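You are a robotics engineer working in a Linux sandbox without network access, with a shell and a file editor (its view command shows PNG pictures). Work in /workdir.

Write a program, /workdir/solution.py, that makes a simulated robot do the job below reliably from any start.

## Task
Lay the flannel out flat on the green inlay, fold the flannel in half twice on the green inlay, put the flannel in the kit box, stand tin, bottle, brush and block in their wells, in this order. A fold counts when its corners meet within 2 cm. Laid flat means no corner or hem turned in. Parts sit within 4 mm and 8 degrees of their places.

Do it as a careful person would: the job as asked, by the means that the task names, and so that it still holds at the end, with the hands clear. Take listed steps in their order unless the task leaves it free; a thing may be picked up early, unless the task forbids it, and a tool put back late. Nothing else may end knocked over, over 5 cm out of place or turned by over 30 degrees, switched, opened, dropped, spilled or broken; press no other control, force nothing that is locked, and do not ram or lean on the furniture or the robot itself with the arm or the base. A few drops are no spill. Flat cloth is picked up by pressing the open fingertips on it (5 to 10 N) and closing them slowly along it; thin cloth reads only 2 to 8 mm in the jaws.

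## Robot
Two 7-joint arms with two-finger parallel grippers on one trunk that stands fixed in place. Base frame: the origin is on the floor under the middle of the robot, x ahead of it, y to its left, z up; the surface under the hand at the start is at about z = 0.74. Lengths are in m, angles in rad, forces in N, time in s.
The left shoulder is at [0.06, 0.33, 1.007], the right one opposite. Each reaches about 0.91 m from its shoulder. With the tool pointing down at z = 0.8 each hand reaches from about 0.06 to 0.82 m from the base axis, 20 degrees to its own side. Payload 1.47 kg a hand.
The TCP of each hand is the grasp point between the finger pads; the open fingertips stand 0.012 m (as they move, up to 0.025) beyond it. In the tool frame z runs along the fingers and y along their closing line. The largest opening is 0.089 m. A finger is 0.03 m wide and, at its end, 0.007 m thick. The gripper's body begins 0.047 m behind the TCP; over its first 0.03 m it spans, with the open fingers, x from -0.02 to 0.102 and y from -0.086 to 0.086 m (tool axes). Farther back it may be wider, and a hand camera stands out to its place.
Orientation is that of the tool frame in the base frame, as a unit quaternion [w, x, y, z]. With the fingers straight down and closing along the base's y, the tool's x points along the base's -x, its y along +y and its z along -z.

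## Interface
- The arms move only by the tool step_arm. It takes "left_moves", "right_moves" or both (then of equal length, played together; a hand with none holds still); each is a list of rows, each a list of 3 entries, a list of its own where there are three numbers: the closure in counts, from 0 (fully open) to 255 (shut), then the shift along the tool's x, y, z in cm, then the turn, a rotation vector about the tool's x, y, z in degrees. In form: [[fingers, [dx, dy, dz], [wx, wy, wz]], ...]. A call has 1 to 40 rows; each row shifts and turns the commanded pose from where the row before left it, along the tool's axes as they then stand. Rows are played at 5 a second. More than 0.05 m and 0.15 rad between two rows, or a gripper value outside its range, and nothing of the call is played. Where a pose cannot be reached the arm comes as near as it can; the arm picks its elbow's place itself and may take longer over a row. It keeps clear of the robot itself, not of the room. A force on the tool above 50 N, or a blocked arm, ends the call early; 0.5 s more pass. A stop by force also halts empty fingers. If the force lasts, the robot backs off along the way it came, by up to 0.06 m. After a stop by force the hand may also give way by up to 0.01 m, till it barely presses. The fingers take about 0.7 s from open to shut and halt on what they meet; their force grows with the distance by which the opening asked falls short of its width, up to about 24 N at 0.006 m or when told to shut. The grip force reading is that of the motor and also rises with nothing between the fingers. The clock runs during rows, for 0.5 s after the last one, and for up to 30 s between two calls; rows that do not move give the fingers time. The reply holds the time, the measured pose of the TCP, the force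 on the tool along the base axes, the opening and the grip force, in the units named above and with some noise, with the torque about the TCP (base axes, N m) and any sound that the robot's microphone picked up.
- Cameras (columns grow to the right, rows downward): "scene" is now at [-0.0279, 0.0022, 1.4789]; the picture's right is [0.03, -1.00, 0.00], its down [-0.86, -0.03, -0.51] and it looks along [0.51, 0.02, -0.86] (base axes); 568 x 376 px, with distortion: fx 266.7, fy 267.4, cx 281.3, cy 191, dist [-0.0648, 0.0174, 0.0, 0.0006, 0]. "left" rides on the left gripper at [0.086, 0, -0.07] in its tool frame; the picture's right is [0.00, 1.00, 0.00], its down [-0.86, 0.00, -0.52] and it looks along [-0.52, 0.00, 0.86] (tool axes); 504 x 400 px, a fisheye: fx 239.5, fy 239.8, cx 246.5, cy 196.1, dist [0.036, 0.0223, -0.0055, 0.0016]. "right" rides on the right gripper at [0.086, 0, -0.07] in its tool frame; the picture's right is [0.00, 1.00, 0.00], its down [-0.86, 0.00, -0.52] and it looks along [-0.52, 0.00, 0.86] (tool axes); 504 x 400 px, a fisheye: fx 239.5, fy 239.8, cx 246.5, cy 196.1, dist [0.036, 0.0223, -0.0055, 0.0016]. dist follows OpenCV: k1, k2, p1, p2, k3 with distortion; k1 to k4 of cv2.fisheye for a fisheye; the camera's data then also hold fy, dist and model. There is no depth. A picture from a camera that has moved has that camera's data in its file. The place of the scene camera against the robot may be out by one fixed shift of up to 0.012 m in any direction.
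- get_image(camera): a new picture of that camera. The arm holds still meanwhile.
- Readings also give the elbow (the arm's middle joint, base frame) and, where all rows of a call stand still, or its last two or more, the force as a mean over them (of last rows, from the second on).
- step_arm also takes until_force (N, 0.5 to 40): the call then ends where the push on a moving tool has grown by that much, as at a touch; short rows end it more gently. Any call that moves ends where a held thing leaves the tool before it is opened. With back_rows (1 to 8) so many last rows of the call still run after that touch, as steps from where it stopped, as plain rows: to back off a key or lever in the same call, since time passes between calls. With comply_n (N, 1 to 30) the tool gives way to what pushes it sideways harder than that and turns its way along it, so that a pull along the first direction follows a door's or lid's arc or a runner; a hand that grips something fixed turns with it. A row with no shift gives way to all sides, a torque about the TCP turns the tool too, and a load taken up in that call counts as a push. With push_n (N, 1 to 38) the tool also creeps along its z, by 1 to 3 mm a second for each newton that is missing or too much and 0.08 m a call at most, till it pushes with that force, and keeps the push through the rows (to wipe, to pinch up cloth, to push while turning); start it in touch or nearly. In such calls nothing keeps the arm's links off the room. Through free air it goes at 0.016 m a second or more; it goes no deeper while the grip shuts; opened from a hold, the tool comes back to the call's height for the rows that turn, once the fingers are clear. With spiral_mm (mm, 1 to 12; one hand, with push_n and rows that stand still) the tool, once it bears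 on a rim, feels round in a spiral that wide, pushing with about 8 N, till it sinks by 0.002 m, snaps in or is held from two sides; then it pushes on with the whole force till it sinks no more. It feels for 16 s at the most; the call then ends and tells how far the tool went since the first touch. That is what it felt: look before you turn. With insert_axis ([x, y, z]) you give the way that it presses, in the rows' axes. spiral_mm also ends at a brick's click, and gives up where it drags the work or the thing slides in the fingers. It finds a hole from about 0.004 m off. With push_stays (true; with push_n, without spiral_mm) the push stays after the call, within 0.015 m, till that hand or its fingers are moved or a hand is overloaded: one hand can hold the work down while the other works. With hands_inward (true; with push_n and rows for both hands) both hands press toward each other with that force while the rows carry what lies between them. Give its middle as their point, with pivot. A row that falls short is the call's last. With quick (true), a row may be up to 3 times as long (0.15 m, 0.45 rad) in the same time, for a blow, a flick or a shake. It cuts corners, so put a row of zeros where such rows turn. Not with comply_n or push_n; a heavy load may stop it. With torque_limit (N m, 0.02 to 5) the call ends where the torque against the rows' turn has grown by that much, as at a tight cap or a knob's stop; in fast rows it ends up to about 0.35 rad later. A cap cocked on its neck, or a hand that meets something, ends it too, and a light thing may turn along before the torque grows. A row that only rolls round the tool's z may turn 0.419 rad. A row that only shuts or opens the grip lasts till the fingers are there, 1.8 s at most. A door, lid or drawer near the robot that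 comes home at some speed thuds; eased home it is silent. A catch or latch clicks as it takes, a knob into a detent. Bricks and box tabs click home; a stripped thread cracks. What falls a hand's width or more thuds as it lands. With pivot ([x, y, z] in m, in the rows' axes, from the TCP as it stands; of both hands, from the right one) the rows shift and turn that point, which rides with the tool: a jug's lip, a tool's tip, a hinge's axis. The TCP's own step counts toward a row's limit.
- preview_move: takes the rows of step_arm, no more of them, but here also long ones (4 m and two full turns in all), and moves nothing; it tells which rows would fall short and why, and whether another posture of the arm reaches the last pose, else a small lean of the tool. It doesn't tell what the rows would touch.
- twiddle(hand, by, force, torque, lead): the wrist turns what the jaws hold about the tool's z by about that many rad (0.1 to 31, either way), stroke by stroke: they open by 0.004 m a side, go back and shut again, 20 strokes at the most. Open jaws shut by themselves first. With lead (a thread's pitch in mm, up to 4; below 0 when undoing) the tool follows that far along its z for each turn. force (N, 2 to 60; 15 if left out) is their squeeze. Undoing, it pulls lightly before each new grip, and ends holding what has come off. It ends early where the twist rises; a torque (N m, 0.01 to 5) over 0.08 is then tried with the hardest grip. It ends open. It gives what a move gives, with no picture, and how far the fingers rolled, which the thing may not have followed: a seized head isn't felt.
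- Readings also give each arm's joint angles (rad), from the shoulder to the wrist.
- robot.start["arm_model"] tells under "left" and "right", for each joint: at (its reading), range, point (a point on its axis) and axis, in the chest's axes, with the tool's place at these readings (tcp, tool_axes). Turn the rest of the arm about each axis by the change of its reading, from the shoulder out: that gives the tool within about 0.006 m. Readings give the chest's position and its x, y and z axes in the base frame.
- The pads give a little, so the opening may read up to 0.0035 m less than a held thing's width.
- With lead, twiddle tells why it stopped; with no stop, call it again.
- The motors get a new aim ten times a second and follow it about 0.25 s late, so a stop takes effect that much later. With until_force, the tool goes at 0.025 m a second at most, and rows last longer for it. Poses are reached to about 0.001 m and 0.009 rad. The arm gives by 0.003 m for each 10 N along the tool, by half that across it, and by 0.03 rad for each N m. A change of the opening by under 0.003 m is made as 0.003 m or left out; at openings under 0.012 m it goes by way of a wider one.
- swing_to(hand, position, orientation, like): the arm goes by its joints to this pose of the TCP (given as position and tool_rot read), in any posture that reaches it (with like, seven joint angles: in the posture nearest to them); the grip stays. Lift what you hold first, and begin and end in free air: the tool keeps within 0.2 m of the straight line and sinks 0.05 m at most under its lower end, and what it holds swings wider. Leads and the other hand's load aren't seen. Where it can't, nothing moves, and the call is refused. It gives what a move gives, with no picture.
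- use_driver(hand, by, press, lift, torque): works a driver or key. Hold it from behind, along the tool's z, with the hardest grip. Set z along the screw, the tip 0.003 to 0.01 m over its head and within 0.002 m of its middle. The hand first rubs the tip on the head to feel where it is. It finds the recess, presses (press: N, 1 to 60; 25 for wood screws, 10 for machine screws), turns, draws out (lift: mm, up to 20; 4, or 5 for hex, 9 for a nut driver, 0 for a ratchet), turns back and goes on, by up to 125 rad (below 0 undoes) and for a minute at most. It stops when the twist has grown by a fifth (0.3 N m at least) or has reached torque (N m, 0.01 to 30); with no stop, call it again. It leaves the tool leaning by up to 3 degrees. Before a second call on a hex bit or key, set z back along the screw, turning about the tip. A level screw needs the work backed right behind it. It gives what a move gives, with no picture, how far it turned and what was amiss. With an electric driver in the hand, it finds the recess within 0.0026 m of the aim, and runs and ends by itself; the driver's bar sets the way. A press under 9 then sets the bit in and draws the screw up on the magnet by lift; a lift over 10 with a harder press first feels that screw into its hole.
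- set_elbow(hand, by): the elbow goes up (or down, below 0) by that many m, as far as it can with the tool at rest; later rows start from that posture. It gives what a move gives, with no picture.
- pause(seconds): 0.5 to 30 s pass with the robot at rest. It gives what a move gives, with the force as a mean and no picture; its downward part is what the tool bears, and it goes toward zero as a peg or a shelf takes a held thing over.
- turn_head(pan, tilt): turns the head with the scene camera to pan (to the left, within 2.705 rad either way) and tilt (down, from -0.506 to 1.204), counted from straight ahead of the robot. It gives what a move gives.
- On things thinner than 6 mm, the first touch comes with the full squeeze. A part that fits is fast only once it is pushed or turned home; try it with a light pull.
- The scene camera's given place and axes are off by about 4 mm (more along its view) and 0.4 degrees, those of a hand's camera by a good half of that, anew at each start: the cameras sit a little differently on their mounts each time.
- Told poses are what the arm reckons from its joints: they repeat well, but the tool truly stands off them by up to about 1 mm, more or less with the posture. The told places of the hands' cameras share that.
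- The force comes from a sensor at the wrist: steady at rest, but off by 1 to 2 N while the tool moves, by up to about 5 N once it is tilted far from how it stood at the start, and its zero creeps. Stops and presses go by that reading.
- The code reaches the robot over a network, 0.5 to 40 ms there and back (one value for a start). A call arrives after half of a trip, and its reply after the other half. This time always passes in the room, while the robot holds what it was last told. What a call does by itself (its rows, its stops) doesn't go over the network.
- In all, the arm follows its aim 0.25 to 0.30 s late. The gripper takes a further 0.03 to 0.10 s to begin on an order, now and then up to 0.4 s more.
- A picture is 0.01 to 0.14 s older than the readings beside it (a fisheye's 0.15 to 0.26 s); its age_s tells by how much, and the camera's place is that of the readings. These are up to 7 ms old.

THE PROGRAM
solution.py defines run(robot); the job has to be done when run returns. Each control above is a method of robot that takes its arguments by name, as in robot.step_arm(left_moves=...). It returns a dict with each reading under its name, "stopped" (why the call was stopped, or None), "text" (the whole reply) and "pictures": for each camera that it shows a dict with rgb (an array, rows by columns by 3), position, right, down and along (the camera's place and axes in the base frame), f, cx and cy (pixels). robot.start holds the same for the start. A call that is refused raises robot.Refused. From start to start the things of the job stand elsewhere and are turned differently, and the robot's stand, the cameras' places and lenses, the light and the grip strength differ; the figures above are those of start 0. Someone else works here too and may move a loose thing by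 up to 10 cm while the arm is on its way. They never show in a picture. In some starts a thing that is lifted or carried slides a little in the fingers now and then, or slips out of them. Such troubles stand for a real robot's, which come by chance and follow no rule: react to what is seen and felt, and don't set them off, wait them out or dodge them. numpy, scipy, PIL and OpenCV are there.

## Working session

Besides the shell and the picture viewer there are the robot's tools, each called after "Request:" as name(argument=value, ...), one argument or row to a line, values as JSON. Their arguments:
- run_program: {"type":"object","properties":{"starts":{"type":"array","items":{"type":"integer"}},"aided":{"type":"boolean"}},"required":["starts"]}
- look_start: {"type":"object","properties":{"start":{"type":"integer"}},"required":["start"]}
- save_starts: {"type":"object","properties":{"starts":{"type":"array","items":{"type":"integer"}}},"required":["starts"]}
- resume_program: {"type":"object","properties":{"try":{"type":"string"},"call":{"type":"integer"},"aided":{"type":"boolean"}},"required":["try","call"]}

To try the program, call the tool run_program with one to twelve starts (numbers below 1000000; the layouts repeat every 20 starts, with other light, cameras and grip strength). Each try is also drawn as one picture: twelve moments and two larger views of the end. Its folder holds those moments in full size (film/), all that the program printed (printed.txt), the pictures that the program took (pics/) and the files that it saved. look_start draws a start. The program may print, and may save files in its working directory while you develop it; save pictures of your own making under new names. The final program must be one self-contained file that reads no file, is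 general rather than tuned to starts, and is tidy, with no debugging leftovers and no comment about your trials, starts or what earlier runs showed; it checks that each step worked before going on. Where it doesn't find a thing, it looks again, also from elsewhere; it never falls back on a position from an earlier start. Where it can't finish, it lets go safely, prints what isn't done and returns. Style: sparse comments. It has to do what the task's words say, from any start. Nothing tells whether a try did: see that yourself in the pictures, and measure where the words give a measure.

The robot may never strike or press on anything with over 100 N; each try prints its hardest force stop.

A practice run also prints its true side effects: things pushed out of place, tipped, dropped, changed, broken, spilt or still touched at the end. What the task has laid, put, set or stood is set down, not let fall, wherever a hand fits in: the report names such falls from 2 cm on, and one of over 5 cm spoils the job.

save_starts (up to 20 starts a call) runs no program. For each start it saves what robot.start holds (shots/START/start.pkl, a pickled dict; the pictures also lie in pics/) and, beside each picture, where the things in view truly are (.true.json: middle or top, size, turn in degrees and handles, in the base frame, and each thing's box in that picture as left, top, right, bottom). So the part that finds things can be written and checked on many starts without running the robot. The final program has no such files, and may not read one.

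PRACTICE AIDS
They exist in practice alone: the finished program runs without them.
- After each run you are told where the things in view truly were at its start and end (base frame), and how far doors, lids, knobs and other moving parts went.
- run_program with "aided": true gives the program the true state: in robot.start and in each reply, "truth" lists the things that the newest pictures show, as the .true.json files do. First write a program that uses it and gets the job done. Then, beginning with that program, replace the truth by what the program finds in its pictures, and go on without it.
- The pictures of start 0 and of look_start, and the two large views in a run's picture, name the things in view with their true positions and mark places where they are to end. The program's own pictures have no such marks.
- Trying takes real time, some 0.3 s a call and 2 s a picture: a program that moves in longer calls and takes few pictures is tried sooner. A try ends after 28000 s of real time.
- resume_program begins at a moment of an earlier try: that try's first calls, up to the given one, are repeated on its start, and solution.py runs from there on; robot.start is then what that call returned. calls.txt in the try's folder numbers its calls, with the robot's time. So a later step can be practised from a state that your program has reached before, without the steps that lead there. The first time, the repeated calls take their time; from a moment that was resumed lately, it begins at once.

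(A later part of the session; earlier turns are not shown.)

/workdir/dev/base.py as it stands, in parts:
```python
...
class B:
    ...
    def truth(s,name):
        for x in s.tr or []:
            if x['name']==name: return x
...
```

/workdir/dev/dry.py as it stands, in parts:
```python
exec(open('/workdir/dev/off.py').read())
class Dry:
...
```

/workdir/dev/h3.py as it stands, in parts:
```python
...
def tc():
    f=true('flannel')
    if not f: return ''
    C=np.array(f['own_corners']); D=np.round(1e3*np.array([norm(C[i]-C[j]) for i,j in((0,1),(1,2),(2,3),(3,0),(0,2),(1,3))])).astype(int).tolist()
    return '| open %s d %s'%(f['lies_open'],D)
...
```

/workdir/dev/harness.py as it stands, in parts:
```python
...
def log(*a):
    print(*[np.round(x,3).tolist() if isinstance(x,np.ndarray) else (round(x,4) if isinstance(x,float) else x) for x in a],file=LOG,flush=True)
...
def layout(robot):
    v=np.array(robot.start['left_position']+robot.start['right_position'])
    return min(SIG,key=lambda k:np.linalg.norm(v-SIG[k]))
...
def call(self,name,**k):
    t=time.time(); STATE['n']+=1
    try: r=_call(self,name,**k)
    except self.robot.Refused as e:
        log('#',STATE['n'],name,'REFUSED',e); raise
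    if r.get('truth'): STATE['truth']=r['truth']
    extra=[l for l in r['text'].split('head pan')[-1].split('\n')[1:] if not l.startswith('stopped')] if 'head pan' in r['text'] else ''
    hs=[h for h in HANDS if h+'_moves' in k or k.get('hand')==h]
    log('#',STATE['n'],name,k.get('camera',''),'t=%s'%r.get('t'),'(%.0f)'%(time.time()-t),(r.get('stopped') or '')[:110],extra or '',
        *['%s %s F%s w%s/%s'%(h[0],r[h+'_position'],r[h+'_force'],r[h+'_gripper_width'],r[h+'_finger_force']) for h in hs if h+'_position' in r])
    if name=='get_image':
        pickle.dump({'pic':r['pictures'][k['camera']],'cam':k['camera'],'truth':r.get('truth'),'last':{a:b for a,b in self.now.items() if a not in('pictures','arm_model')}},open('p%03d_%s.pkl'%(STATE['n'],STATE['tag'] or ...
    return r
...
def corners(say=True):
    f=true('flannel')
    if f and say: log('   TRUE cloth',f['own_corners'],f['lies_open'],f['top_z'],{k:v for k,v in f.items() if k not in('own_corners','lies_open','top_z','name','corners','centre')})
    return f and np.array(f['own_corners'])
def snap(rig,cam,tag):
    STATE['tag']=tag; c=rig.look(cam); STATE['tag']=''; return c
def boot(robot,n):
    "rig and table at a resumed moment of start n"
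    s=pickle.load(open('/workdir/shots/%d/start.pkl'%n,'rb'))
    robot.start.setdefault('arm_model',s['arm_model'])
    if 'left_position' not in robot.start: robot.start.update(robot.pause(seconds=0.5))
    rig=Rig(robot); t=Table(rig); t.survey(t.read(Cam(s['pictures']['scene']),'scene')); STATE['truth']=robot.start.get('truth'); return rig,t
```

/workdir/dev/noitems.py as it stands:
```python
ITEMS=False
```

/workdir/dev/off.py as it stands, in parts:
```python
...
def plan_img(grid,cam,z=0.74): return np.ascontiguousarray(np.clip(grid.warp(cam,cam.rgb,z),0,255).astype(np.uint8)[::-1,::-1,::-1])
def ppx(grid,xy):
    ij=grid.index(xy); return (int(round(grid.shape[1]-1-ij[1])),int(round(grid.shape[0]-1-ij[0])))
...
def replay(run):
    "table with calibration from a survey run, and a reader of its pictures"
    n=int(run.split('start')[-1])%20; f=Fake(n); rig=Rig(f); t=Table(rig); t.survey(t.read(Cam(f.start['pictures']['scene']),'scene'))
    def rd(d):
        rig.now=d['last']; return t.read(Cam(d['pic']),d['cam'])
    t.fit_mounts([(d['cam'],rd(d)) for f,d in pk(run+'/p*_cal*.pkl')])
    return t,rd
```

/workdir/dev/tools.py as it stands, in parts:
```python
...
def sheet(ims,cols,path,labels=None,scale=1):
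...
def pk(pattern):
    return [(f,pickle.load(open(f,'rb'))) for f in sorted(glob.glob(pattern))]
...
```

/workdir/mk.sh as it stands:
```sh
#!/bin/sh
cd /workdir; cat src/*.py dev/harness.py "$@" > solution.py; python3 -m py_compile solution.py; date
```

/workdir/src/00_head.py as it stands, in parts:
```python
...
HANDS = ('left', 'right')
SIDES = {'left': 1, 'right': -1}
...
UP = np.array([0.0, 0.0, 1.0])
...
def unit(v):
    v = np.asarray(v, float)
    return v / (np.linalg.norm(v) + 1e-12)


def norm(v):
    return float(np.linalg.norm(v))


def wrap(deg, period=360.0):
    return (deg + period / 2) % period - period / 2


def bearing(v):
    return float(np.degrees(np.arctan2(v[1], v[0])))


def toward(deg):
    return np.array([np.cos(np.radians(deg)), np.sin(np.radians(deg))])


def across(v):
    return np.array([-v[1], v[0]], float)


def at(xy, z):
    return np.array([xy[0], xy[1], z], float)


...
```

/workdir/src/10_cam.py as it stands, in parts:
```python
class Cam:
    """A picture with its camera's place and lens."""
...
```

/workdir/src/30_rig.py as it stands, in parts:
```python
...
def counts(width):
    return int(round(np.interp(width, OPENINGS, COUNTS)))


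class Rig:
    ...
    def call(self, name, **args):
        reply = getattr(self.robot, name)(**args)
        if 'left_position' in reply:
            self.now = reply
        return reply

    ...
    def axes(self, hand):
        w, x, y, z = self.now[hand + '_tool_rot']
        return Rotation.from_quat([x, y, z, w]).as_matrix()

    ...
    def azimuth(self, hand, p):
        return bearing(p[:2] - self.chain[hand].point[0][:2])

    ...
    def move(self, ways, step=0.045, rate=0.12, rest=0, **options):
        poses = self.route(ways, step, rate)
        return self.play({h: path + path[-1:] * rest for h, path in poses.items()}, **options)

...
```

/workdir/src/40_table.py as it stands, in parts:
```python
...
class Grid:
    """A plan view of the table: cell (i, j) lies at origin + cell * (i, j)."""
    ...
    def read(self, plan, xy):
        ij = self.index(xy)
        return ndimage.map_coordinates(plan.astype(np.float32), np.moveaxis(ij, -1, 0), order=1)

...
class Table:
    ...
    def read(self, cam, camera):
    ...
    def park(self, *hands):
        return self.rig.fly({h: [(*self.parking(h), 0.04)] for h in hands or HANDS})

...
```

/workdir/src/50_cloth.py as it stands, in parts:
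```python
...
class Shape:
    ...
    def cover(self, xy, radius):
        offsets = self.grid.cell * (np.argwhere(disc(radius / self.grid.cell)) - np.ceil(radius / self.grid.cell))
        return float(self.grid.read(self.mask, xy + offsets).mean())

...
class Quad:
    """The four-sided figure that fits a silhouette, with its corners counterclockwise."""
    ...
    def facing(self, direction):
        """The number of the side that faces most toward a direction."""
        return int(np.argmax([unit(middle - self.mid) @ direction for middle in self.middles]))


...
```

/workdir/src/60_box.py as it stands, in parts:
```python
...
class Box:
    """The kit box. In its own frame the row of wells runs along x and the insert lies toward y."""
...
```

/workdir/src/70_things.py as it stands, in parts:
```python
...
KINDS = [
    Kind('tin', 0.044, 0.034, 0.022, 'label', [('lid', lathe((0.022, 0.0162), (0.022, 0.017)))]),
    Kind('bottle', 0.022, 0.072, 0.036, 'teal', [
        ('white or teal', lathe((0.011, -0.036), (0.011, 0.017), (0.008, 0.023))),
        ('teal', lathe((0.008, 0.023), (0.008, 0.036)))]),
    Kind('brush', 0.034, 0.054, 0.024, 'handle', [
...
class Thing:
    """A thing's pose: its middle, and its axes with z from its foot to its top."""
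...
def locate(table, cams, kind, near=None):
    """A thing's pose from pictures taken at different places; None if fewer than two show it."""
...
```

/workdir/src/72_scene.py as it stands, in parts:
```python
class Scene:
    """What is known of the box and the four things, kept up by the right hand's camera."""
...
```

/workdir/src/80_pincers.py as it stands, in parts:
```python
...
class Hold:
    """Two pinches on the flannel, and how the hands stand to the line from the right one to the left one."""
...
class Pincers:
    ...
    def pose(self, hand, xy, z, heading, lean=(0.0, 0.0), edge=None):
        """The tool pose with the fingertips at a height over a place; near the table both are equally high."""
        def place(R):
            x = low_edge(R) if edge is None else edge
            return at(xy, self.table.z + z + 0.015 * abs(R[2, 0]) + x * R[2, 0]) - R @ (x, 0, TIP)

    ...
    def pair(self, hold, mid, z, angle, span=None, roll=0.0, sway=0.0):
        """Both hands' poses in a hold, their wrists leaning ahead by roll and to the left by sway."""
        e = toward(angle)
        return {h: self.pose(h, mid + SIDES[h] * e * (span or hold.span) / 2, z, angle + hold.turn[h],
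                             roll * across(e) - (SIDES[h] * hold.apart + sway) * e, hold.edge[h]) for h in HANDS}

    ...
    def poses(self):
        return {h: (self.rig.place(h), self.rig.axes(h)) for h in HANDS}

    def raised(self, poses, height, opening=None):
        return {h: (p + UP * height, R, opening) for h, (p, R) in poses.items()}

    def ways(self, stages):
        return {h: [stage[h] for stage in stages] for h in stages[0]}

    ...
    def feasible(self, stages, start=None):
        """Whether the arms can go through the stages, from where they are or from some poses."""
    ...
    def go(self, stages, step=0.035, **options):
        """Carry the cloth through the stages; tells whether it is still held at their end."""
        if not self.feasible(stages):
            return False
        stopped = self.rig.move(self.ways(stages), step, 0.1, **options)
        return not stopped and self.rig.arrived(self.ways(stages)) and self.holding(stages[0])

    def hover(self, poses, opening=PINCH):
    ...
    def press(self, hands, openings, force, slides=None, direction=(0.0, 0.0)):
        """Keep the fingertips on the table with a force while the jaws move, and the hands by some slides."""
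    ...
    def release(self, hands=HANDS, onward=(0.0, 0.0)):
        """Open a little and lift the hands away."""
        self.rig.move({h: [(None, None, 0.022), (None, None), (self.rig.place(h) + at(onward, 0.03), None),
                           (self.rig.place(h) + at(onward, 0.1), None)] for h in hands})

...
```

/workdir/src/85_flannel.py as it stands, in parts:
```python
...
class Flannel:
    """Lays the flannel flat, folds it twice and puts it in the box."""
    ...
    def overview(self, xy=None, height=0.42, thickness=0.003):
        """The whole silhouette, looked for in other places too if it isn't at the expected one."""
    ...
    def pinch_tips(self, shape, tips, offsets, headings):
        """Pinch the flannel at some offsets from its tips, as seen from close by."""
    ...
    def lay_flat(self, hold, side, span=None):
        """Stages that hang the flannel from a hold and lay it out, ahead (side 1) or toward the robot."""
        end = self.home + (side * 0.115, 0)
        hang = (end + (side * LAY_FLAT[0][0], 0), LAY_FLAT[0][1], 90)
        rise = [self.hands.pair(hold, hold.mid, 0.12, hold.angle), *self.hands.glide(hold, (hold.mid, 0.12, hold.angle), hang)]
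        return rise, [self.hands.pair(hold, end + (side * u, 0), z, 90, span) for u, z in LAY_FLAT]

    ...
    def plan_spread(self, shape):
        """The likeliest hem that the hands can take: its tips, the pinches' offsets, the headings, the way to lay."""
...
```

```bash
cd /workdir && mkdir -p state && cat > dev/mkstate.py <<'EOF'
exec(open('/workdir/dev/off.py').read())
for run in sys.argv[1:]:
    t,rd=replay(run); s=Scene(t); cams=[rd(d) for f,d in pk(run+'/p0[0-4]*_survey.pkl')]
    box=next(b for b in map(s.spot_box,cams) if b); th=[locate(t,cams,k) for k in KINDS]
    pickle.dump({'table':{k:v for k,v in t.__dict__.items() if k not in('rig','grid')},'wall':t.rig.wall,'box':(box.mid,box.yaw,box.z),'things':[(x.kind.name,x.mid,x.axes) for x in th if x],'arm':t.rig.now.get('arm_model')},open(run+'/state.pkl','wb'))
    print(run,box.mid,[x and x.kind.name for x in th])
EOF
cat >> dev/harness.py <<'EOF'
def save_state(scene):
    t=scene.table
    pickle.dump({'table':{k:v for k,v in t.__dict__.items() if k not in('rig','grid')},'wall':t.rig.wall,'box':(scene.box.mid,scene.box.yaw,scene.box.z),'things':[(x.kind.name,x.mid,x.axes) for x in scene.things.values()]},open('state.pkl','wb'))
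def boot2(robot,run):
    n=int(run.split('start')[-1])%20
    rig,t=boot(robot,n); s=pickle.load(open('/workdir/runs/%s/state.pkl'%run,'rb')); t.__dict__.update(s['table']); rig.wall=s['wall']
    sc=Scene(t); sc.box=Box(*s['box']); K={k.name:k for k in KINDS}; sc.things={n:Thing(K[n],m,a) for n,m,a in s['things']}
    return rig,t,sc
def variant():
    "next number from a counter shared by parallel tries"
    for k in range(100):
        try: os.mkdir('/workdir/state/v%d'%k); return k
        except FileExistsError: pass
EOF
python3 dev/mkstate.py runs/022_start{0,2,3,4,5,6,7} 
cat > dev/x1.py <<'EOF'
def run(robot):
    rig,t,sc=boot2(robot,'022_start7'); f=Flannel(sc); hands=f.hands; V=variant(); log('variant',V,time.time())
    shape=f.overview(); plan=f.plan_spread(shape); side=plan[3]
    f.pinch_tips(shape,*plan[:3])
    def shot(tag,*cams):
        for c in cams or ('right',): snap(rig,c,tag+c[0])
        corners()
    shot('pinched','left','right')
    hold=Hold(hands.poses()); rise,lay=f.lay_flat(hold,side,0.278)
    hands.go(rise,0.04,rest=2); hands.go(lay[:1]); shot('hang','left','right','scene')
    hands.go(lay[1:4]); shot('low','left','right')
    if V==0:
        hands.go(lay[4:]); shot('down','left','right')
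    else:
        end=f.home+(side*0.115,0)
        hands.go([hands.pair(hold,end+(side*u,0),z,90,0.278) for u,z in((0.01,0.03),(-0.015,0.012),(-0.025,0.006))],0.02); shot('down','left','right')
    hands.press(HANDS, [0, 0, 0.014, 0.022, 0.03, 0.038, 0.038], 5, [0, 0, 0.007, 0.004, 0.004, 0.004, 0], (side,0)); shot('open','left','right')
    rig.move({h: [(rig.place(h) + UP * 0.1, None)] for h in HANDS})
    f.overview(); log('done',time.time())
EOF
rm -rf state/v*; ./mk.sh dev/h2.py dev/h3.py dev/noitems.py dev/x1.py
```

```text
runs/022_start0 [ 0.37497096 -0.27517978] ['tin', 'bottle', 'brush', 'block']
runs/022_start2 [ 0.42386249 -0.31349602] ['tin', 'bottle', 'brush', 'block']
runs/022_start3 [ 0.38091581 -0.30241187] ['tin', 'bottle', 'brush', 'block']
runs/022_start4 [ 0.36113392 -0.27898825] ['tin', 'bottle', 'brush', 'block']
runs/022_start5 [ 0.4683891 -0.3704417] ['tin', 'bottle', 'brush', 'block']
runs/022_start6 [ 0.53999593 -0.17594743] ['tin', 'bottle', 'brush', 'block']
runs/022_start7 [ 0.39977303 -0.17910611] ['tin', 'bottle', 'brush', 'block']
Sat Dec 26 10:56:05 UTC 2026
```

Request:
resume_program(
  try="022_start7",
  call=64,
  aided=true,
)

```text
start 7: the program ran to its end; ended at 145 s after 32 calls; force stops 0; side effects: none; picture: runs/023_start7/film.png
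truly, at the start (base frame, m): flannel middle [0.433, 0.14, 0.756], its own corners [[0.543, 0.164, 0.741], [0.435, 0.138, 0.741], [0.283, 0.102, 0.741], [0.439, 0.207, 0.741]], 25% lying open; green inlay top [0.47, 0.15, 0.74], turned -90.0 degrees; kit box top [0.402, -0.146, 0.746], turned 175.0 degrees; kit box middle [0.4, -0.179, 0.755], turned 175.0 degrees; polish tin middle [0.594, -0.255, 0.763], turned -42.0 degrees; cleaner bottle middle [0.598, -0.379, 0.751], turned -172.0 degrees; round brush middle [0.594, -0.171, 0.773], turned -83.0 degrees; buffing block middle [0.576, -0.051, 0.752], turned 109.0 degrees; small goods board middle [0.598, -0.207, 0.743], turned -83.0 degrees
truly, at the end (base frame, m): flannel middle [0.406, 0.196, 0.743], its own corners [[0.557, 0.034, 0.745], [0.276, 0.05, 0.741], [0.259, 0.352, 0.741], [0.553, 0.345, 0.741]], 87% lying open; green inlay top [0.47, 0.15, 0.74], turned -90.0 degrees; kit box top [0.402, -0.146, 0.746], turned 175.0 degrees; kit box middle [0.4, -0.179, 0.755], turned 175.0 degrees; polish tin middle [0.594, -0.255, 0.763], turned -42.0 degrees; cleaner bottle middle [0.598, -0.379, 0.751], turned -172.0 degrees; round brush middle [0.594, -0.171, 0.773], turned -83.0 degrees; buffing block middle [0.576, -0.051, 0.752], turned 109.0 degrees; small goods board middle [0.598, -0.207, 0.743], turned -83.0 degrees
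```

Request:
resume_program(
  try="022_start7",
  call=64,
  aided=true,
)

```text
start 7: the program ran to its end; ended at 148 s after 30 calls; force stops 0; side effects: none; picture: runs/024_start7/film.png
truly, at the start (base frame, m): flannel middle [0.433, 0.14, 0.756], its own corners [[0.543, 0.164, 0.741], [0.435, 0.138, 0.741], [0.283, 0.102, 0.741], [0.439, 0.207, 0.741]], 25% lying open; green inlay top [0.47, 0.15, 0.74], turned -90.0 degrees; kit box top [0.402, -0.146, 0.746], turned 175.0 degrees; kit box middle [0.4, -0.179, 0.755], turned 175.0 degrees; polish tin middle [0.594, -0.255, 0.763], turned -42.0 degrees; cleaner bottle middle [0.598, -0.379, 0.751], turned -172.0 degrees; round brush middle [0.594, -0.171, 0.773], turned -83.0 degrees; buffing block middle [0.576, -0.051, 0.752], turned 109.0 degrees; small goods board middle [0.598, -0.207, 0.743], turned -83.0 degrees
truly, at the end (base frame, m): flannel middle [0.404, 0.213, 0.743], its own corners [[0.28, 0.046, 0.741], [0.304, 0.357, 0.743], [0.542, 0.377, 0.741], [0.552, 0.076, 0.741]], 79% lying open; green inlay top [0.47, 0.15, 0.74], turned -90.0 degrees; kit box top [0.402, -0.146, 0.746], turned 175.0 degrees; kit box middle [0.4, -0.179, 0.755], turned 175.0 degrees; polish tin middle [0.594, -0.255, 0.763], turned -42.0 degrees; cleaner bottle middle [0.598, -0.379, 0.751], turned -172.0 degrees; round brush middle [0.594, -0.171, 0.773], turned -83.0 degrees; buffing block middle [0.576, -0.051, 0.752], turned 109.0 degrees; small goods board middle [0.598, -0.207, 0.743], turned -83.0 degrees
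```

```bash
cd /workdir; for r in 023 024; do grep -vE "^#" runs/${r}_start7/log.txt | cut -c1-170; done; python3 -c "
exec(open('dev/off.py').read())
L=pk('runs/02[34]_start7/p*.pkl'); L=[(f,d) for f,d in L if not f.endswith('close.pkl')]
ims=[d['pic']['rgb'][20:,40:460,::-1] if d['cam']!='scene' else d['pic']['rgb'][:,70:490,::-1] for f,d in L]
sheet(ims[1:13],4,'/tmp/a.png',[f[5:8]+f.split('/')[-1][:-4] for f,d in L][1:13],0.9)
"
```

```text
variant 0 1798282896.6439
VIEW 3 area 0.74 sides [341, 303, 126, 380] diag [464, 327] blunt 31 stray 14 | open 0.72 d [297, 310, 282, 170, 442, 168]
SPREAD ([0.54, 0.39], [0.28, 0.22], [33, 33], -1)
   SHORT {'left': 0.004, 'right': 0.007} ["left joints allow a turn about the tool's z of: [4.189, -2.618]", "right joints allow a turn about the tool's z of: [2.967, -4.
PINCH 9 True [0.0023, 0.0103]
   TRUE cloth [[0.423, -0.027, 0.744], [0.287, 0.204, 0.761], [0.552, 0.369, 0.762], [0.42, 0.145, 0.742]] 0.62 0.787 {}
   TRUE cloth [[0.639, 0.037, 0.834], [0.598, 0.046, 1.075], [0.601, 0.357, 1.079], [0.596, 0.327, 0.834]] 0.09 1.107 {}
   TRUE cloth [[0.61, 0.03, 0.745], [0.375, 0.042, 0.782], [0.383, 0.358, 0.782], [0.58, 0.327, 0.741]] 0.71 0.807 {}
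   TRUE cloth [[0.56, 0.037, 0.745], [0.292, 0.044, 0.74], [0.284, 0.352, 0.741], [0.553, 0.345, 0.741]] 0.84 0.771 {}
   TRUE cloth [[0.558, 0.035, 0.745], [0.277, 0.052, 0.741], [0.259, 0.352, 0.741], [0.553, 0.345, 0.741]] 0.87 0.766 {}
VIEW 32 area 0.91 sides [307, 282, 308, 288] diag [431, 407] blunt 6 stray 8 | open 0.87 d [281, 302, 294, 311, 436, 405]
done 1798282980.6665
variant 1 1798283011.0292
VIEW 3 area 0.74 sides [341, 303, 125, 381] diag [464, 327] blunt 31 stray 14 | open 0.72 d [297, 310, 282, 170, 442, 168]
SPREAD ([0.28, 0.22], [0.43, -0.04], [120, 120], -1)
   SHORT {'left': 0.005, 'right': 0.005} ["left joints allow a turn about the tool's z of: [6.283, -1.222]", "right joints allow a turn about the tool's z of: [5.061, -2.
PINCH 10 True [0.0019, 0.0019]
   TRUE cloth [[0.445, -0.027, 0.762], [0.296, 0.236, 0.763], [0.515, 0.386, 0.741], [0.421, 0.134, 0.741]] 0.66 0.788 {}
   TRUE cloth [[0.604, 0.048, 1.077], [0.598, 0.354, 1.078], [0.614, 0.366, 0.825], [0.599, 0.077, 0.824]] 0.09 1.108 {}
   TRUE cloth [[0.379, 0.045, 0.784], [0.377, 0.356, 0.784], [0.609, 0.382, 0.741], [0.582, 0.086, 0.741]] 0.72 0.809 {}
   TRUE cloth [[0.308, 0.045, 0.741], [0.307, 0.354, 0.744], [0.542, 0.377, 0.741], [0.552, 0.076, 0.741]] 0.76 0.766 {}
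   TRUE cloth [[0.28, 0.046, 0.741], [0.292, 0.353, 0.741], [0.542, 0.377, 0.741], [0.552, 0.076, 0.741]] 0.79 0.766 {}
VIEW 30 area 0.81 sides [269, 300, 235, 322] diag [424, 374] blunt 6 stray 10 | open 0.79 d [312, 239, 301, 274, 422, 375]
done 1798283145.1696
```

View /tmp/a.png

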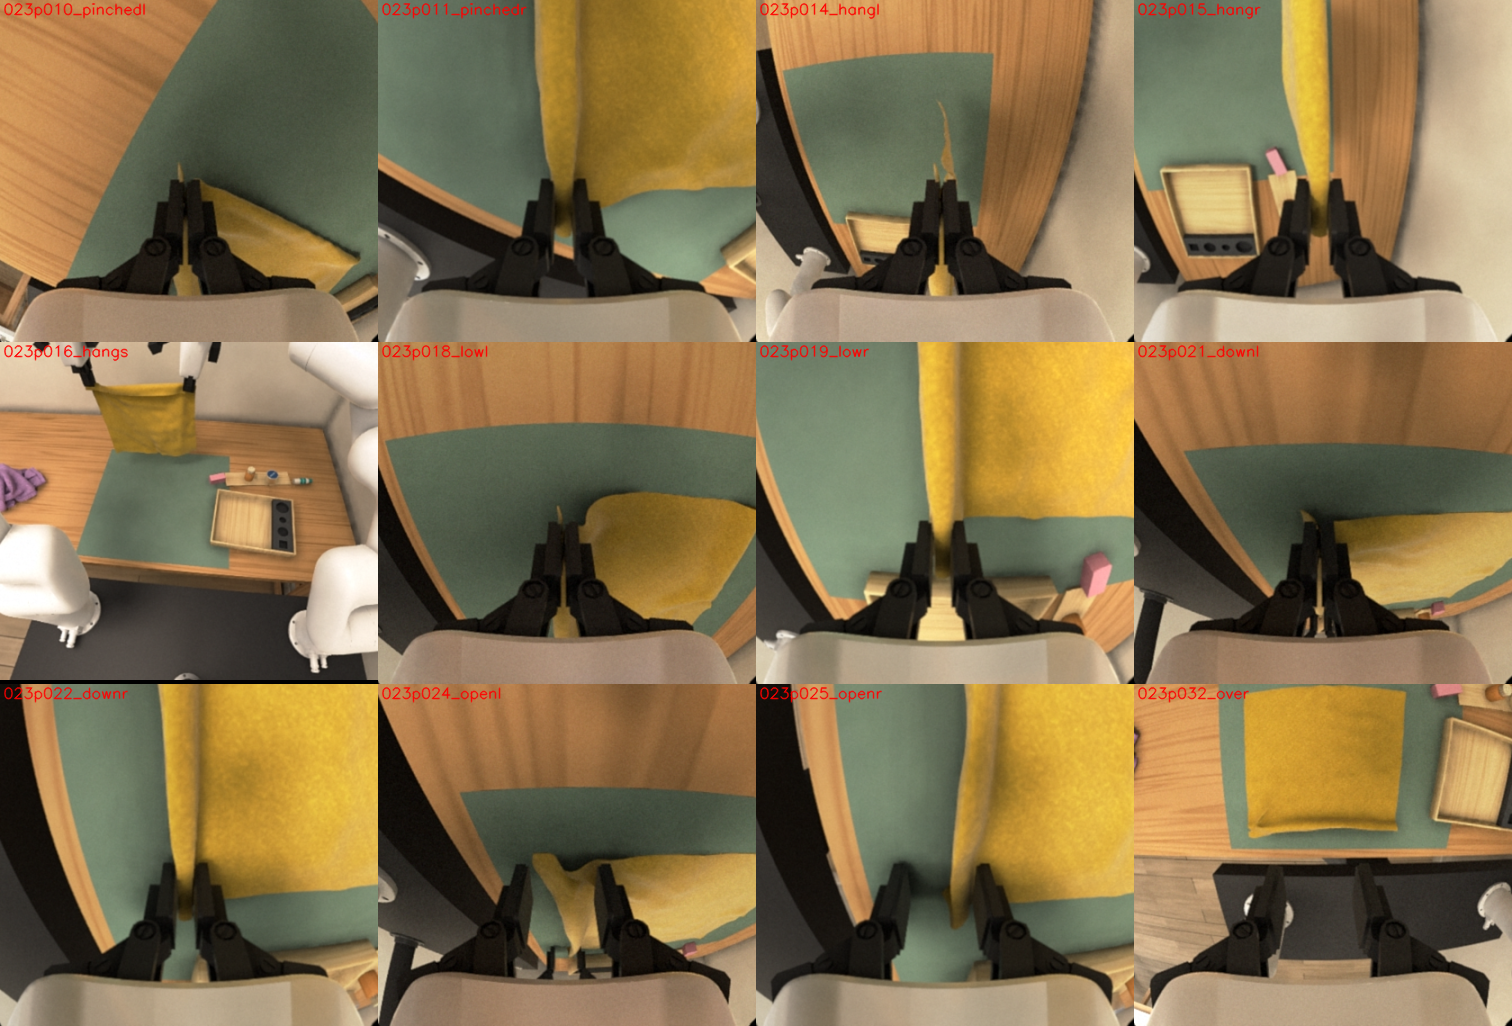

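```bash
cd /workdir && tail -2 runs/024_start7/calls.txt | cut -c1-100; cat > dev/x2.py <<'EOF'
def run(robot):
    rig,t,sc=boot2(robot,'022_start7'); f=Flannel(sc); hands=f.hands; V=variant(); log('variant',V,time.time())
    def shot(tag,*cams):
        for c in cams or ('right',): snap(rig,c,tag+c[0])
        corners()
    shape=f.overview(); q=Quad(shape); side=1
    k=q.facing(toward(0)); b,a=q.corners[k],q.corners[(k+1)%4]; e=unit(a-b); n=across(e)
    INS=[0.030,0.045][V]; W=0.04
    tips={'left':a,'right':b}
    P={h:hands.pose(h,tips[h]+0.012*n-SIDES[h]*INS*e,0.004,bearing(-n)) for h in HANDS}
    hands.hover(P); rig.move(hands.ways([hands.raised(P,0.03,W),P]),0.03)
    def press(op,F,sl):
        rig.call('step_arm',push_n=F,**{h+'_moves':[[counts(w),(rig.axes(h).T@at(SIDES[h]*e,0)*100*s).tolist(),[0,0,0]] for w,s in zip(op,sl)] for h in HANDS})
        for h in HANDS: rig.opening[h]=op[-1]
    op=np.array([W]*3+[0.031,0.022,0.0135,0,0]); press(op,8,np.diff(np.maximum(op,0.002),prepend=W)/2)
    shot('closed','right')
    rig.move({h:[(rig.place(h)+UP*0.035,None)] for h in HANDS},rest=2)
    shot('pinched','right')
    hold=Hold(hands.poses()); rise,lay=f.lay_flat(hold,side); log('span',hold.span)
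    hands.go(rise,0.04,rest=2); shot('hang','right','scene'); rig.call('pause',seconds=3); shot('hang2','scene')
    hands.go(lay[:4]); shot('low','right','scene')
    hands.go(lay[4:]); shot('down','right')
    e=toward(90); op=np.array([0,0,0.014,0.022,0.03,0.038,0.044,0.044]); press(op,5,np.diff(op,prepend=0)/2); shot('open','right')
    rig.move({h: [(rig.place(h) + UP * 0.1, None)] for h in HANDS})
    f.overview(); log('done',time.time())
EOF
cat > dev/v.py <<'EOF'
exec(open('/workdir/dev/off.py').read())
pat,cols,scale=sys.argv[1],int(sys.argv[2]),float(sys.argv[3]); skip=sys.argv[4].split(',') if len(sys.argv)>4 else ['close','hover']
L=[(f,d) for f,d in pk('runs/'+pat+'/p*.pkl') if not any(f.endswith('_'+s+'.pkl') for s in skip)]
def im(f,d):
    if f.endswith('over.pkl'):
        n=int(f.split('start')[1].split('/')[0]); g=np.array(truth(n%20)['green inlay']['top'][:2]); grid=Grid(g-[0.27,0.27],g+[0.22,0.27],0.0013); i=plan_img(grid,Cam(d['pic']))
        for x in d['truth'] or []:
            if x['name']=='flannel':
                for k,p in enumerate(x['own_corners']): cv2.circle(i,ppx(grid,p),4,(0,0,255),1); cv2.putText(i,str(k),np.add(ppx(grid,p),4),0,0.4,(255,0,0))
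        return i
    return d['pic']['rgb'][20:,40:460,::-1] if d['cam']!='scene' else cv2.resize(d['pic']['rgb'][10:310,60:390,::-1],(420,380),interpolation=cv2.INTER_CUBIC)
sheet([np.ascontiguousarray(im(f,d)) for f,d in L],cols,'/tmp/a.png',[f[5:8]+f.split('/')[-1][:-4] for f,d in L],scale)
EOF
rm -rf state/v*; ./mk.sh dev/h2.py dev/h3.py dev/noitems.py dev/x2.py
```

```text
93 148.3 s step_arm
94 148.4 s get_image
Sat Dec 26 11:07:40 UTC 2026
```

Request:
resume_program(
  try="024_start7",
  call=94,
  aided=true,
)

```text
start 7: the program ran to its end; ended at 181 s after 26 calls; force stops 0; side effects: none; picture: runs/025_start7/film.png
truly, at the start (base frame, m): flannel middle [0.433, 0.14, 0.756], its own corners [[0.543, 0.164, 0.741], [0.435, 0.138, 0.741], [0.283, 0.102, 0.741], [0.439, 0.207, 0.741]], 25% lying open; green inlay top [0.47, 0.15, 0.74], turned -90.0 degrees; kit box top [0.402, -0.146, 0.746], turned 175.0 degrees; kit box middle [0.4, -0.179, 0.755], turned 175.0 degrees; polish tin middle [0.594, -0.255, 0.763], turned -42.0 degrees; cleaner bottle middle [0.598, -0.379, 0.751], turned -172.0 degrees; round brush middle [0.594, -0.171, 0.773], turned -83.0 degrees; buffing block middle [0.576, -0.051, 0.752], turned 109.0 degrees; small goods board middle [0.598, -0.207, 0.743], turned -83.0 degrees
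truly, at the end (base frame, m): flannel middle [0.387, 0.204, 0.742], its own corners [[0.232, 0.045, 0.741], [0.241, 0.353, 0.741], [0.533, 0.362, 0.741], [0.526, 0.067, 0.74]], 94% lying open; green inlay top [0.47, 0.15, 0.74], turned -90.0 degrees; kit box top [0.402, -0.146, 0.746], turned 175.0 degrees; kit box middle [0.4, -0.179, 0.755], turned 175.0 degrees; polish tin middle [0.594, -0.255, 0.763], turned -42.0 degrees; cleaner bottle middle [0.598, -0.379, 0.751], turned -172.0 degrees; round brush middle [0.594, -0.171, 0.773], turned -83.0 degrees; buffing block middle [0.576, -0.051, 0.752], turned 109.0 degrees; small goods board middle [0.598, -0.207, 0.743], turned -83.0 degrees
```

```bash
cd /workdir; grep -vE "^#|SHORT" runs/025_start7/log.txt | cut -c1-170; python3 dev/v.py 025_start7 4 0.9
```

```text
variant 0 1798283399.3207
VIEW 3 area 0.81 sides [269, 301, 234, 322] diag [424, 374] blunt 6 stray 11 | open 0.79 d [312, 239, 301, 274, 422, 375]
   TRUE cloth [[0.278, 0.048, 0.741], [0.313, 0.358, 0.744], [0.548, 0.34, 0.74], [0.552, 0.105, 0.741]] 0.74 0.762 {}
   TRUE cloth [[0.277, 0.049, 0.741], [0.317, 0.358, 0.744], [0.544, 0.333, 0.761], [0.546, 0.128, 0.745]] 0.72 0.783 {}
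span 0.2034
   TRUE cloth [[0.229, 0.052, 0.824], [0.198, 0.353, 0.838], [0.231, 0.306, 1.08], [0.225, 0.095, 1.065]] 0.16 1.103 {}
   TRUE cloth [[0.212, 0.049, 0.822], [0.187, 0.35, 0.838], [0.231, 0.306, 1.08], [0.225, 0.095, 1.065]] 0.16 1.103 {}
   TRUE cloth [[0.216, 0.05, 0.677], [0.247, 0.331, 0.743], [0.45, 0.308, 0.784], [0.445, 0.1, 0.771]] 0.63 0.809 {}
   TRUE cloth [[0.226, 0.04, 0.741], [0.244, 0.352, 0.741], [0.536, 0.314, 0.741], [0.522, 0.085, 0.74]] 0.89 0.761 {}
   TRUE cloth [[0.232, 0.045, 0.741], [0.241, 0.353, 0.741], [0.531, 0.364, 0.741], [0.526, 0.067, 0.74]] 0.94 0.756 {}
VIEW 26 area 0.97 sides [314, 303, 301, 309] diag [447, 420] blunt 11 stray 7 | open 0.94 d [308, 292, 295, 295, 437, 404]
done 1798283491.7211
```

View /tmp/a.png

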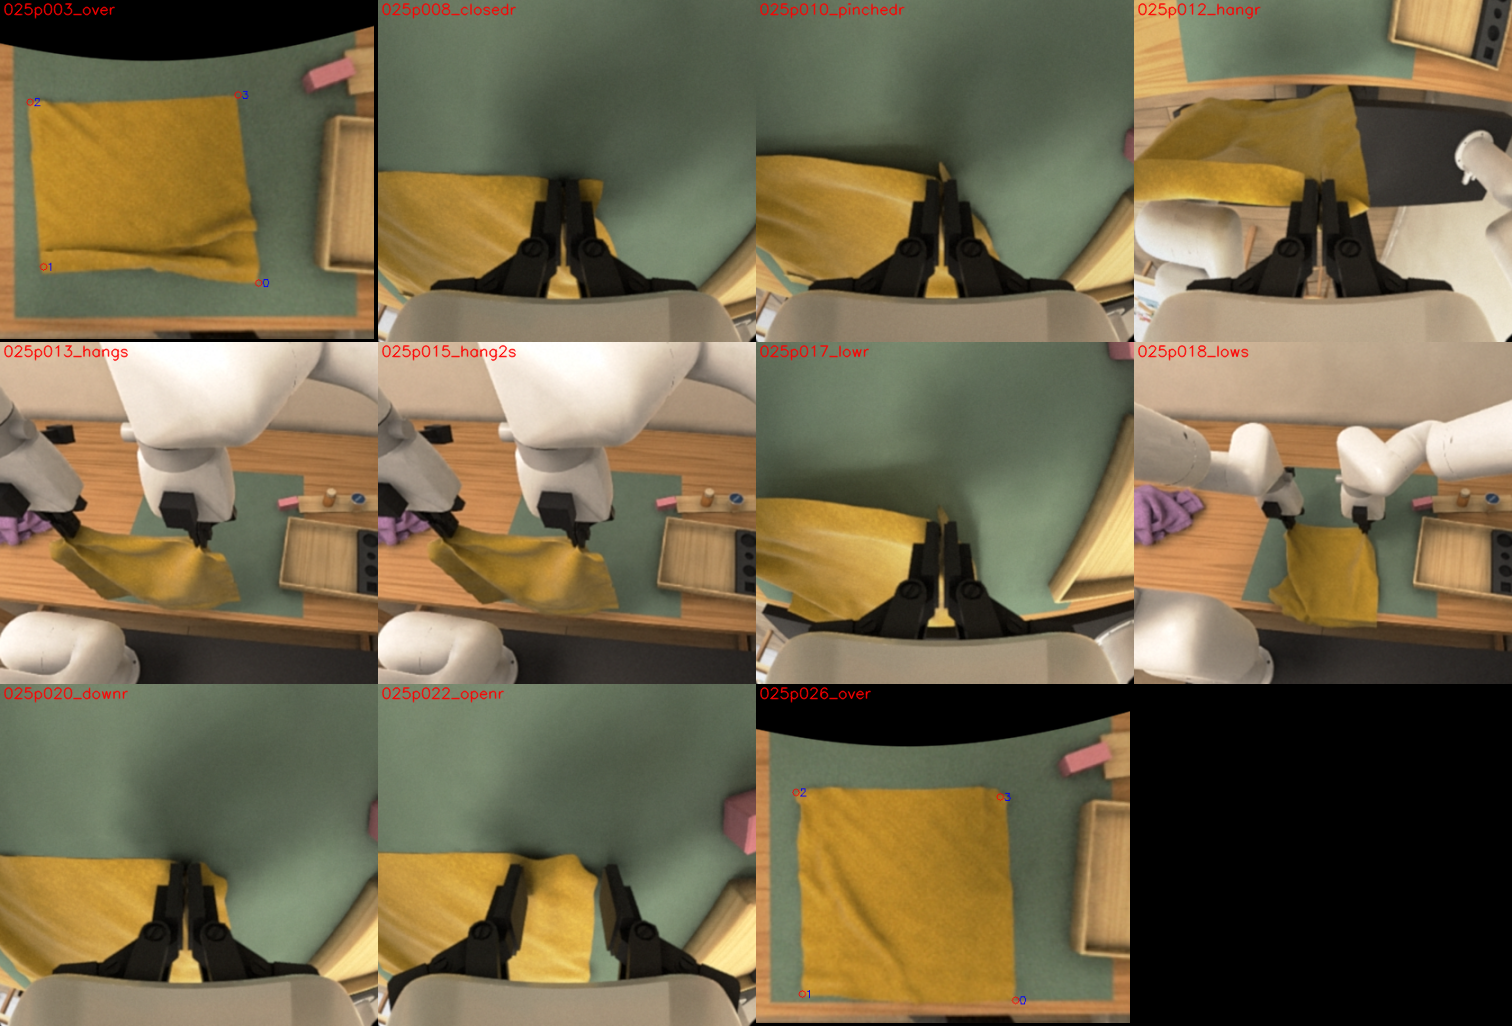

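```bash
cd /workdir
python3 -c "
exec(open('dev/off.py').read())
ims=[];lb=[]
for n in range(10):
    g=np.array(truth(n%20)['green inlay']['top'][:2]); grid=Grid(g-[0.27,0.27],g+[0.2,0.3],0.0015)
    for f,d in pk('runs/022_start%d/p0[45]*_cone.pkl'%n)+pk('runs/022_start%d/p06[0-4]_cone.pkl'%n):
        i=plan_img(grid,Cam(d['pic']))
        for x in d['truth'] or []:
            if x['name']=='flannel':
                for k,p in enumerate(x['own_corners']): cv2.circle(i,ppx(grid,p),4,(0,0,255),1); cv2.putText(i,str(k),np.add(ppx(grid,p),4),0,0.4,(255,0,0))
        ims.append(i); lb.append(f[14:-4])
sheet(ims,4,'/tmp/a.png',lb,1.0)
"
```

```text
(no output)
```

View /tmp/a.png

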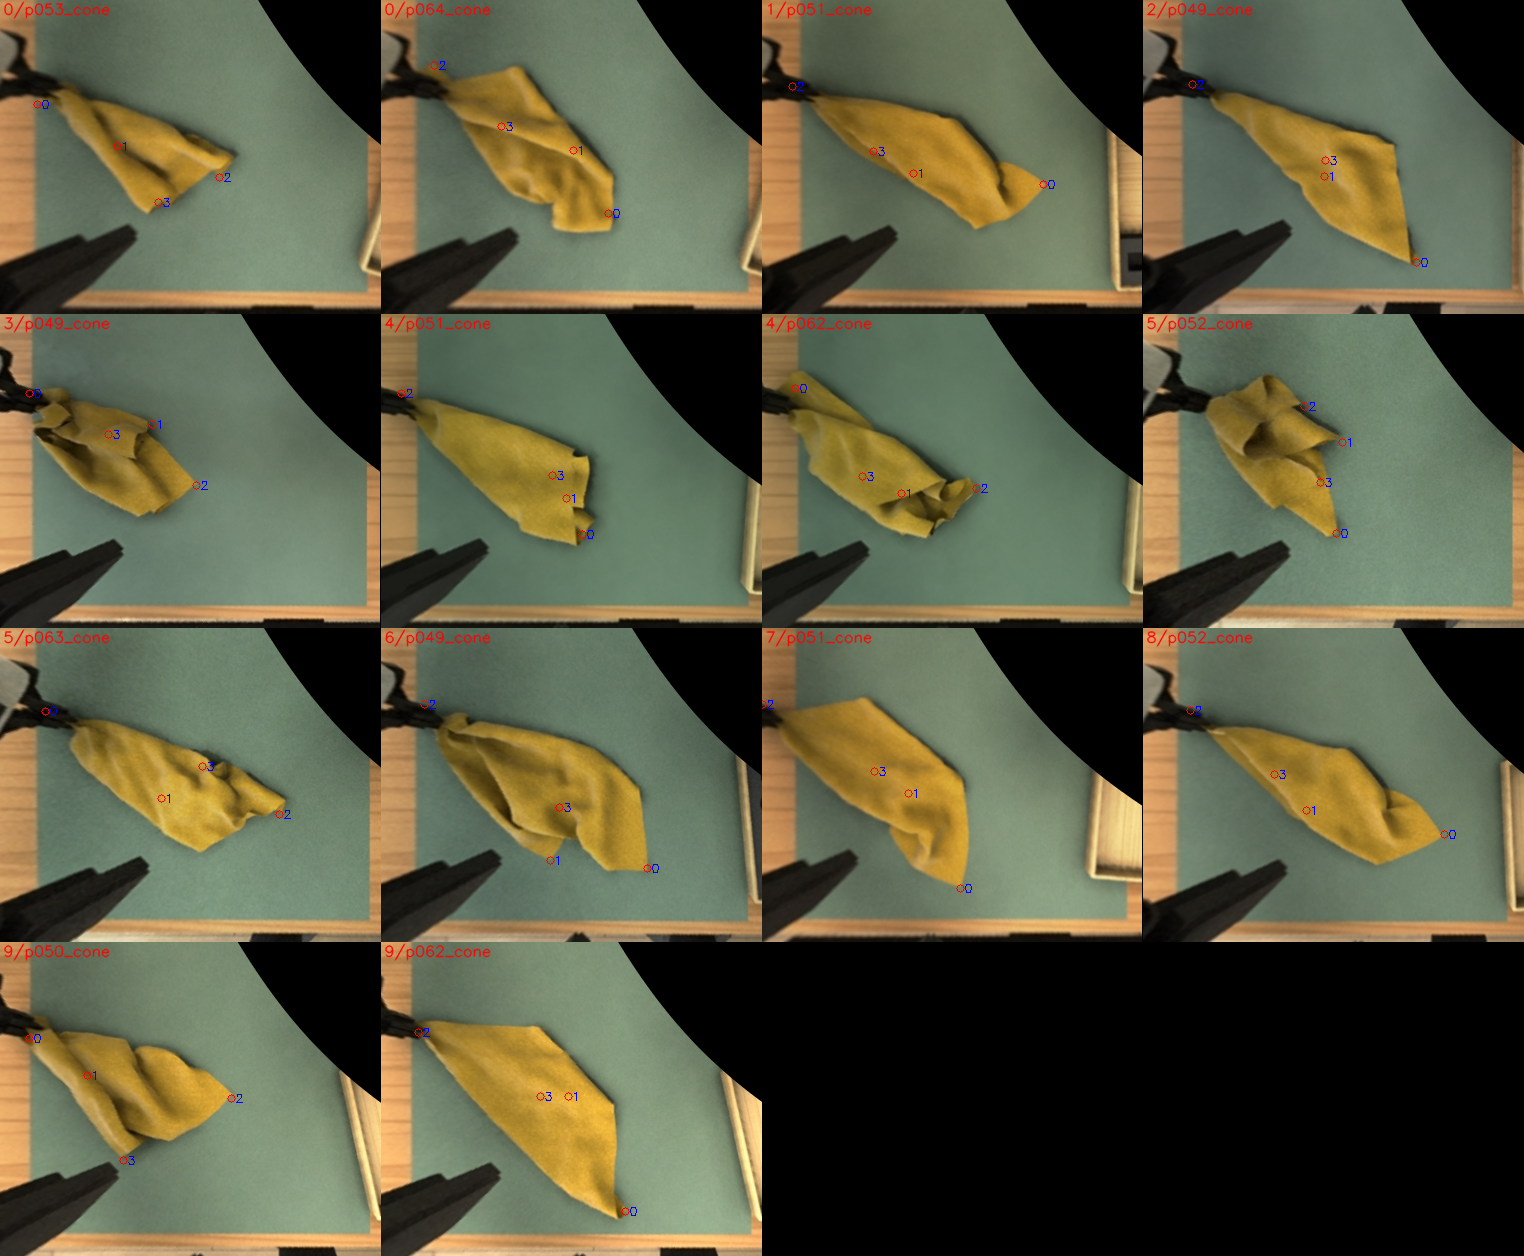

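```bash
cd /workdir && python3 dev/mkstate.py runs/022_start{1,8,9} && cat > dev/x3.py <<'EOF'
def run(robot):
    L=layout(robot); rig,t,sc=boot2(robot,'022_start%d'%L); f=Flannel(sc); hands=f.hands
    DELTA=[180,180,90,135,180][L%5]; log('variant',DELTA)
    t.park(); held=None
    for n in range(4):
        shape=f.overview()
        if n==3: break
        tips=shape.tips()
        if held is None: tips.sort(key=lambda tip: shape.cover(tip[0], 0.05) + 0.05 * sum(norm(tip[0] - other[0]) < 0.07 for other in tips))
        else: tips.sort(key=lambda tip:-norm(tip[0]-held))
        way=toward(58); start=f.home+(-0.12,-0.16)
        def plan():
          for tip,inward,_ in tips:
            for flip,sg in itertools.product((0,180),(-1,1)):
                heading=bearing(-inward)+flip
                try:
                    pinch={'left':hands.pose('left',tip+0.02*inward,0.004,heading)}
                    stages=[hands.raised(pinch,0.2)]+[{'left':hands.pose('left',start+u*way,z,58+flip+sg*DELTA)} for u,z in ((0.0,0.445),(0.02,0.43),(0.39,0.045),(0.43,0.015))]
                except Unreachable: continue
                if abs(wrap(heading-rig.azimuth('left',tip)))<160 and hands.feasible(stages,pinch): return tip,heading,stages
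        tip,heading,stages=plan()
        if not f.pinch_tips(shape,{'left':tip},{'left':0.0},{'left':heading}): continue
        hands.go(stages[:2],0.04,rest=3); corners(); snap(rig,'scene','hang')
        hands.go(stages[2:],0.035); held=rig.place('left')[:2]
        hands.release(['left'],0.02*way)
EOF
./mk.sh dev/h2.py dev/h3.py dev/noitems.py dev/x3.py
```

```text
runs/022_start1 [ 0.38405011 -0.17499235] ['tin', 'bottle', 'brush', 'block']
runs/022_start8 [ 0.42485122 -0.17809447] ['tin', 'bottle', 'brush', 'block']
runs/022_start9 [ 0.44908215 -0.15742341] ['tin', 'bottle', 'brush', 'block']
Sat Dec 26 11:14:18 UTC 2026
```

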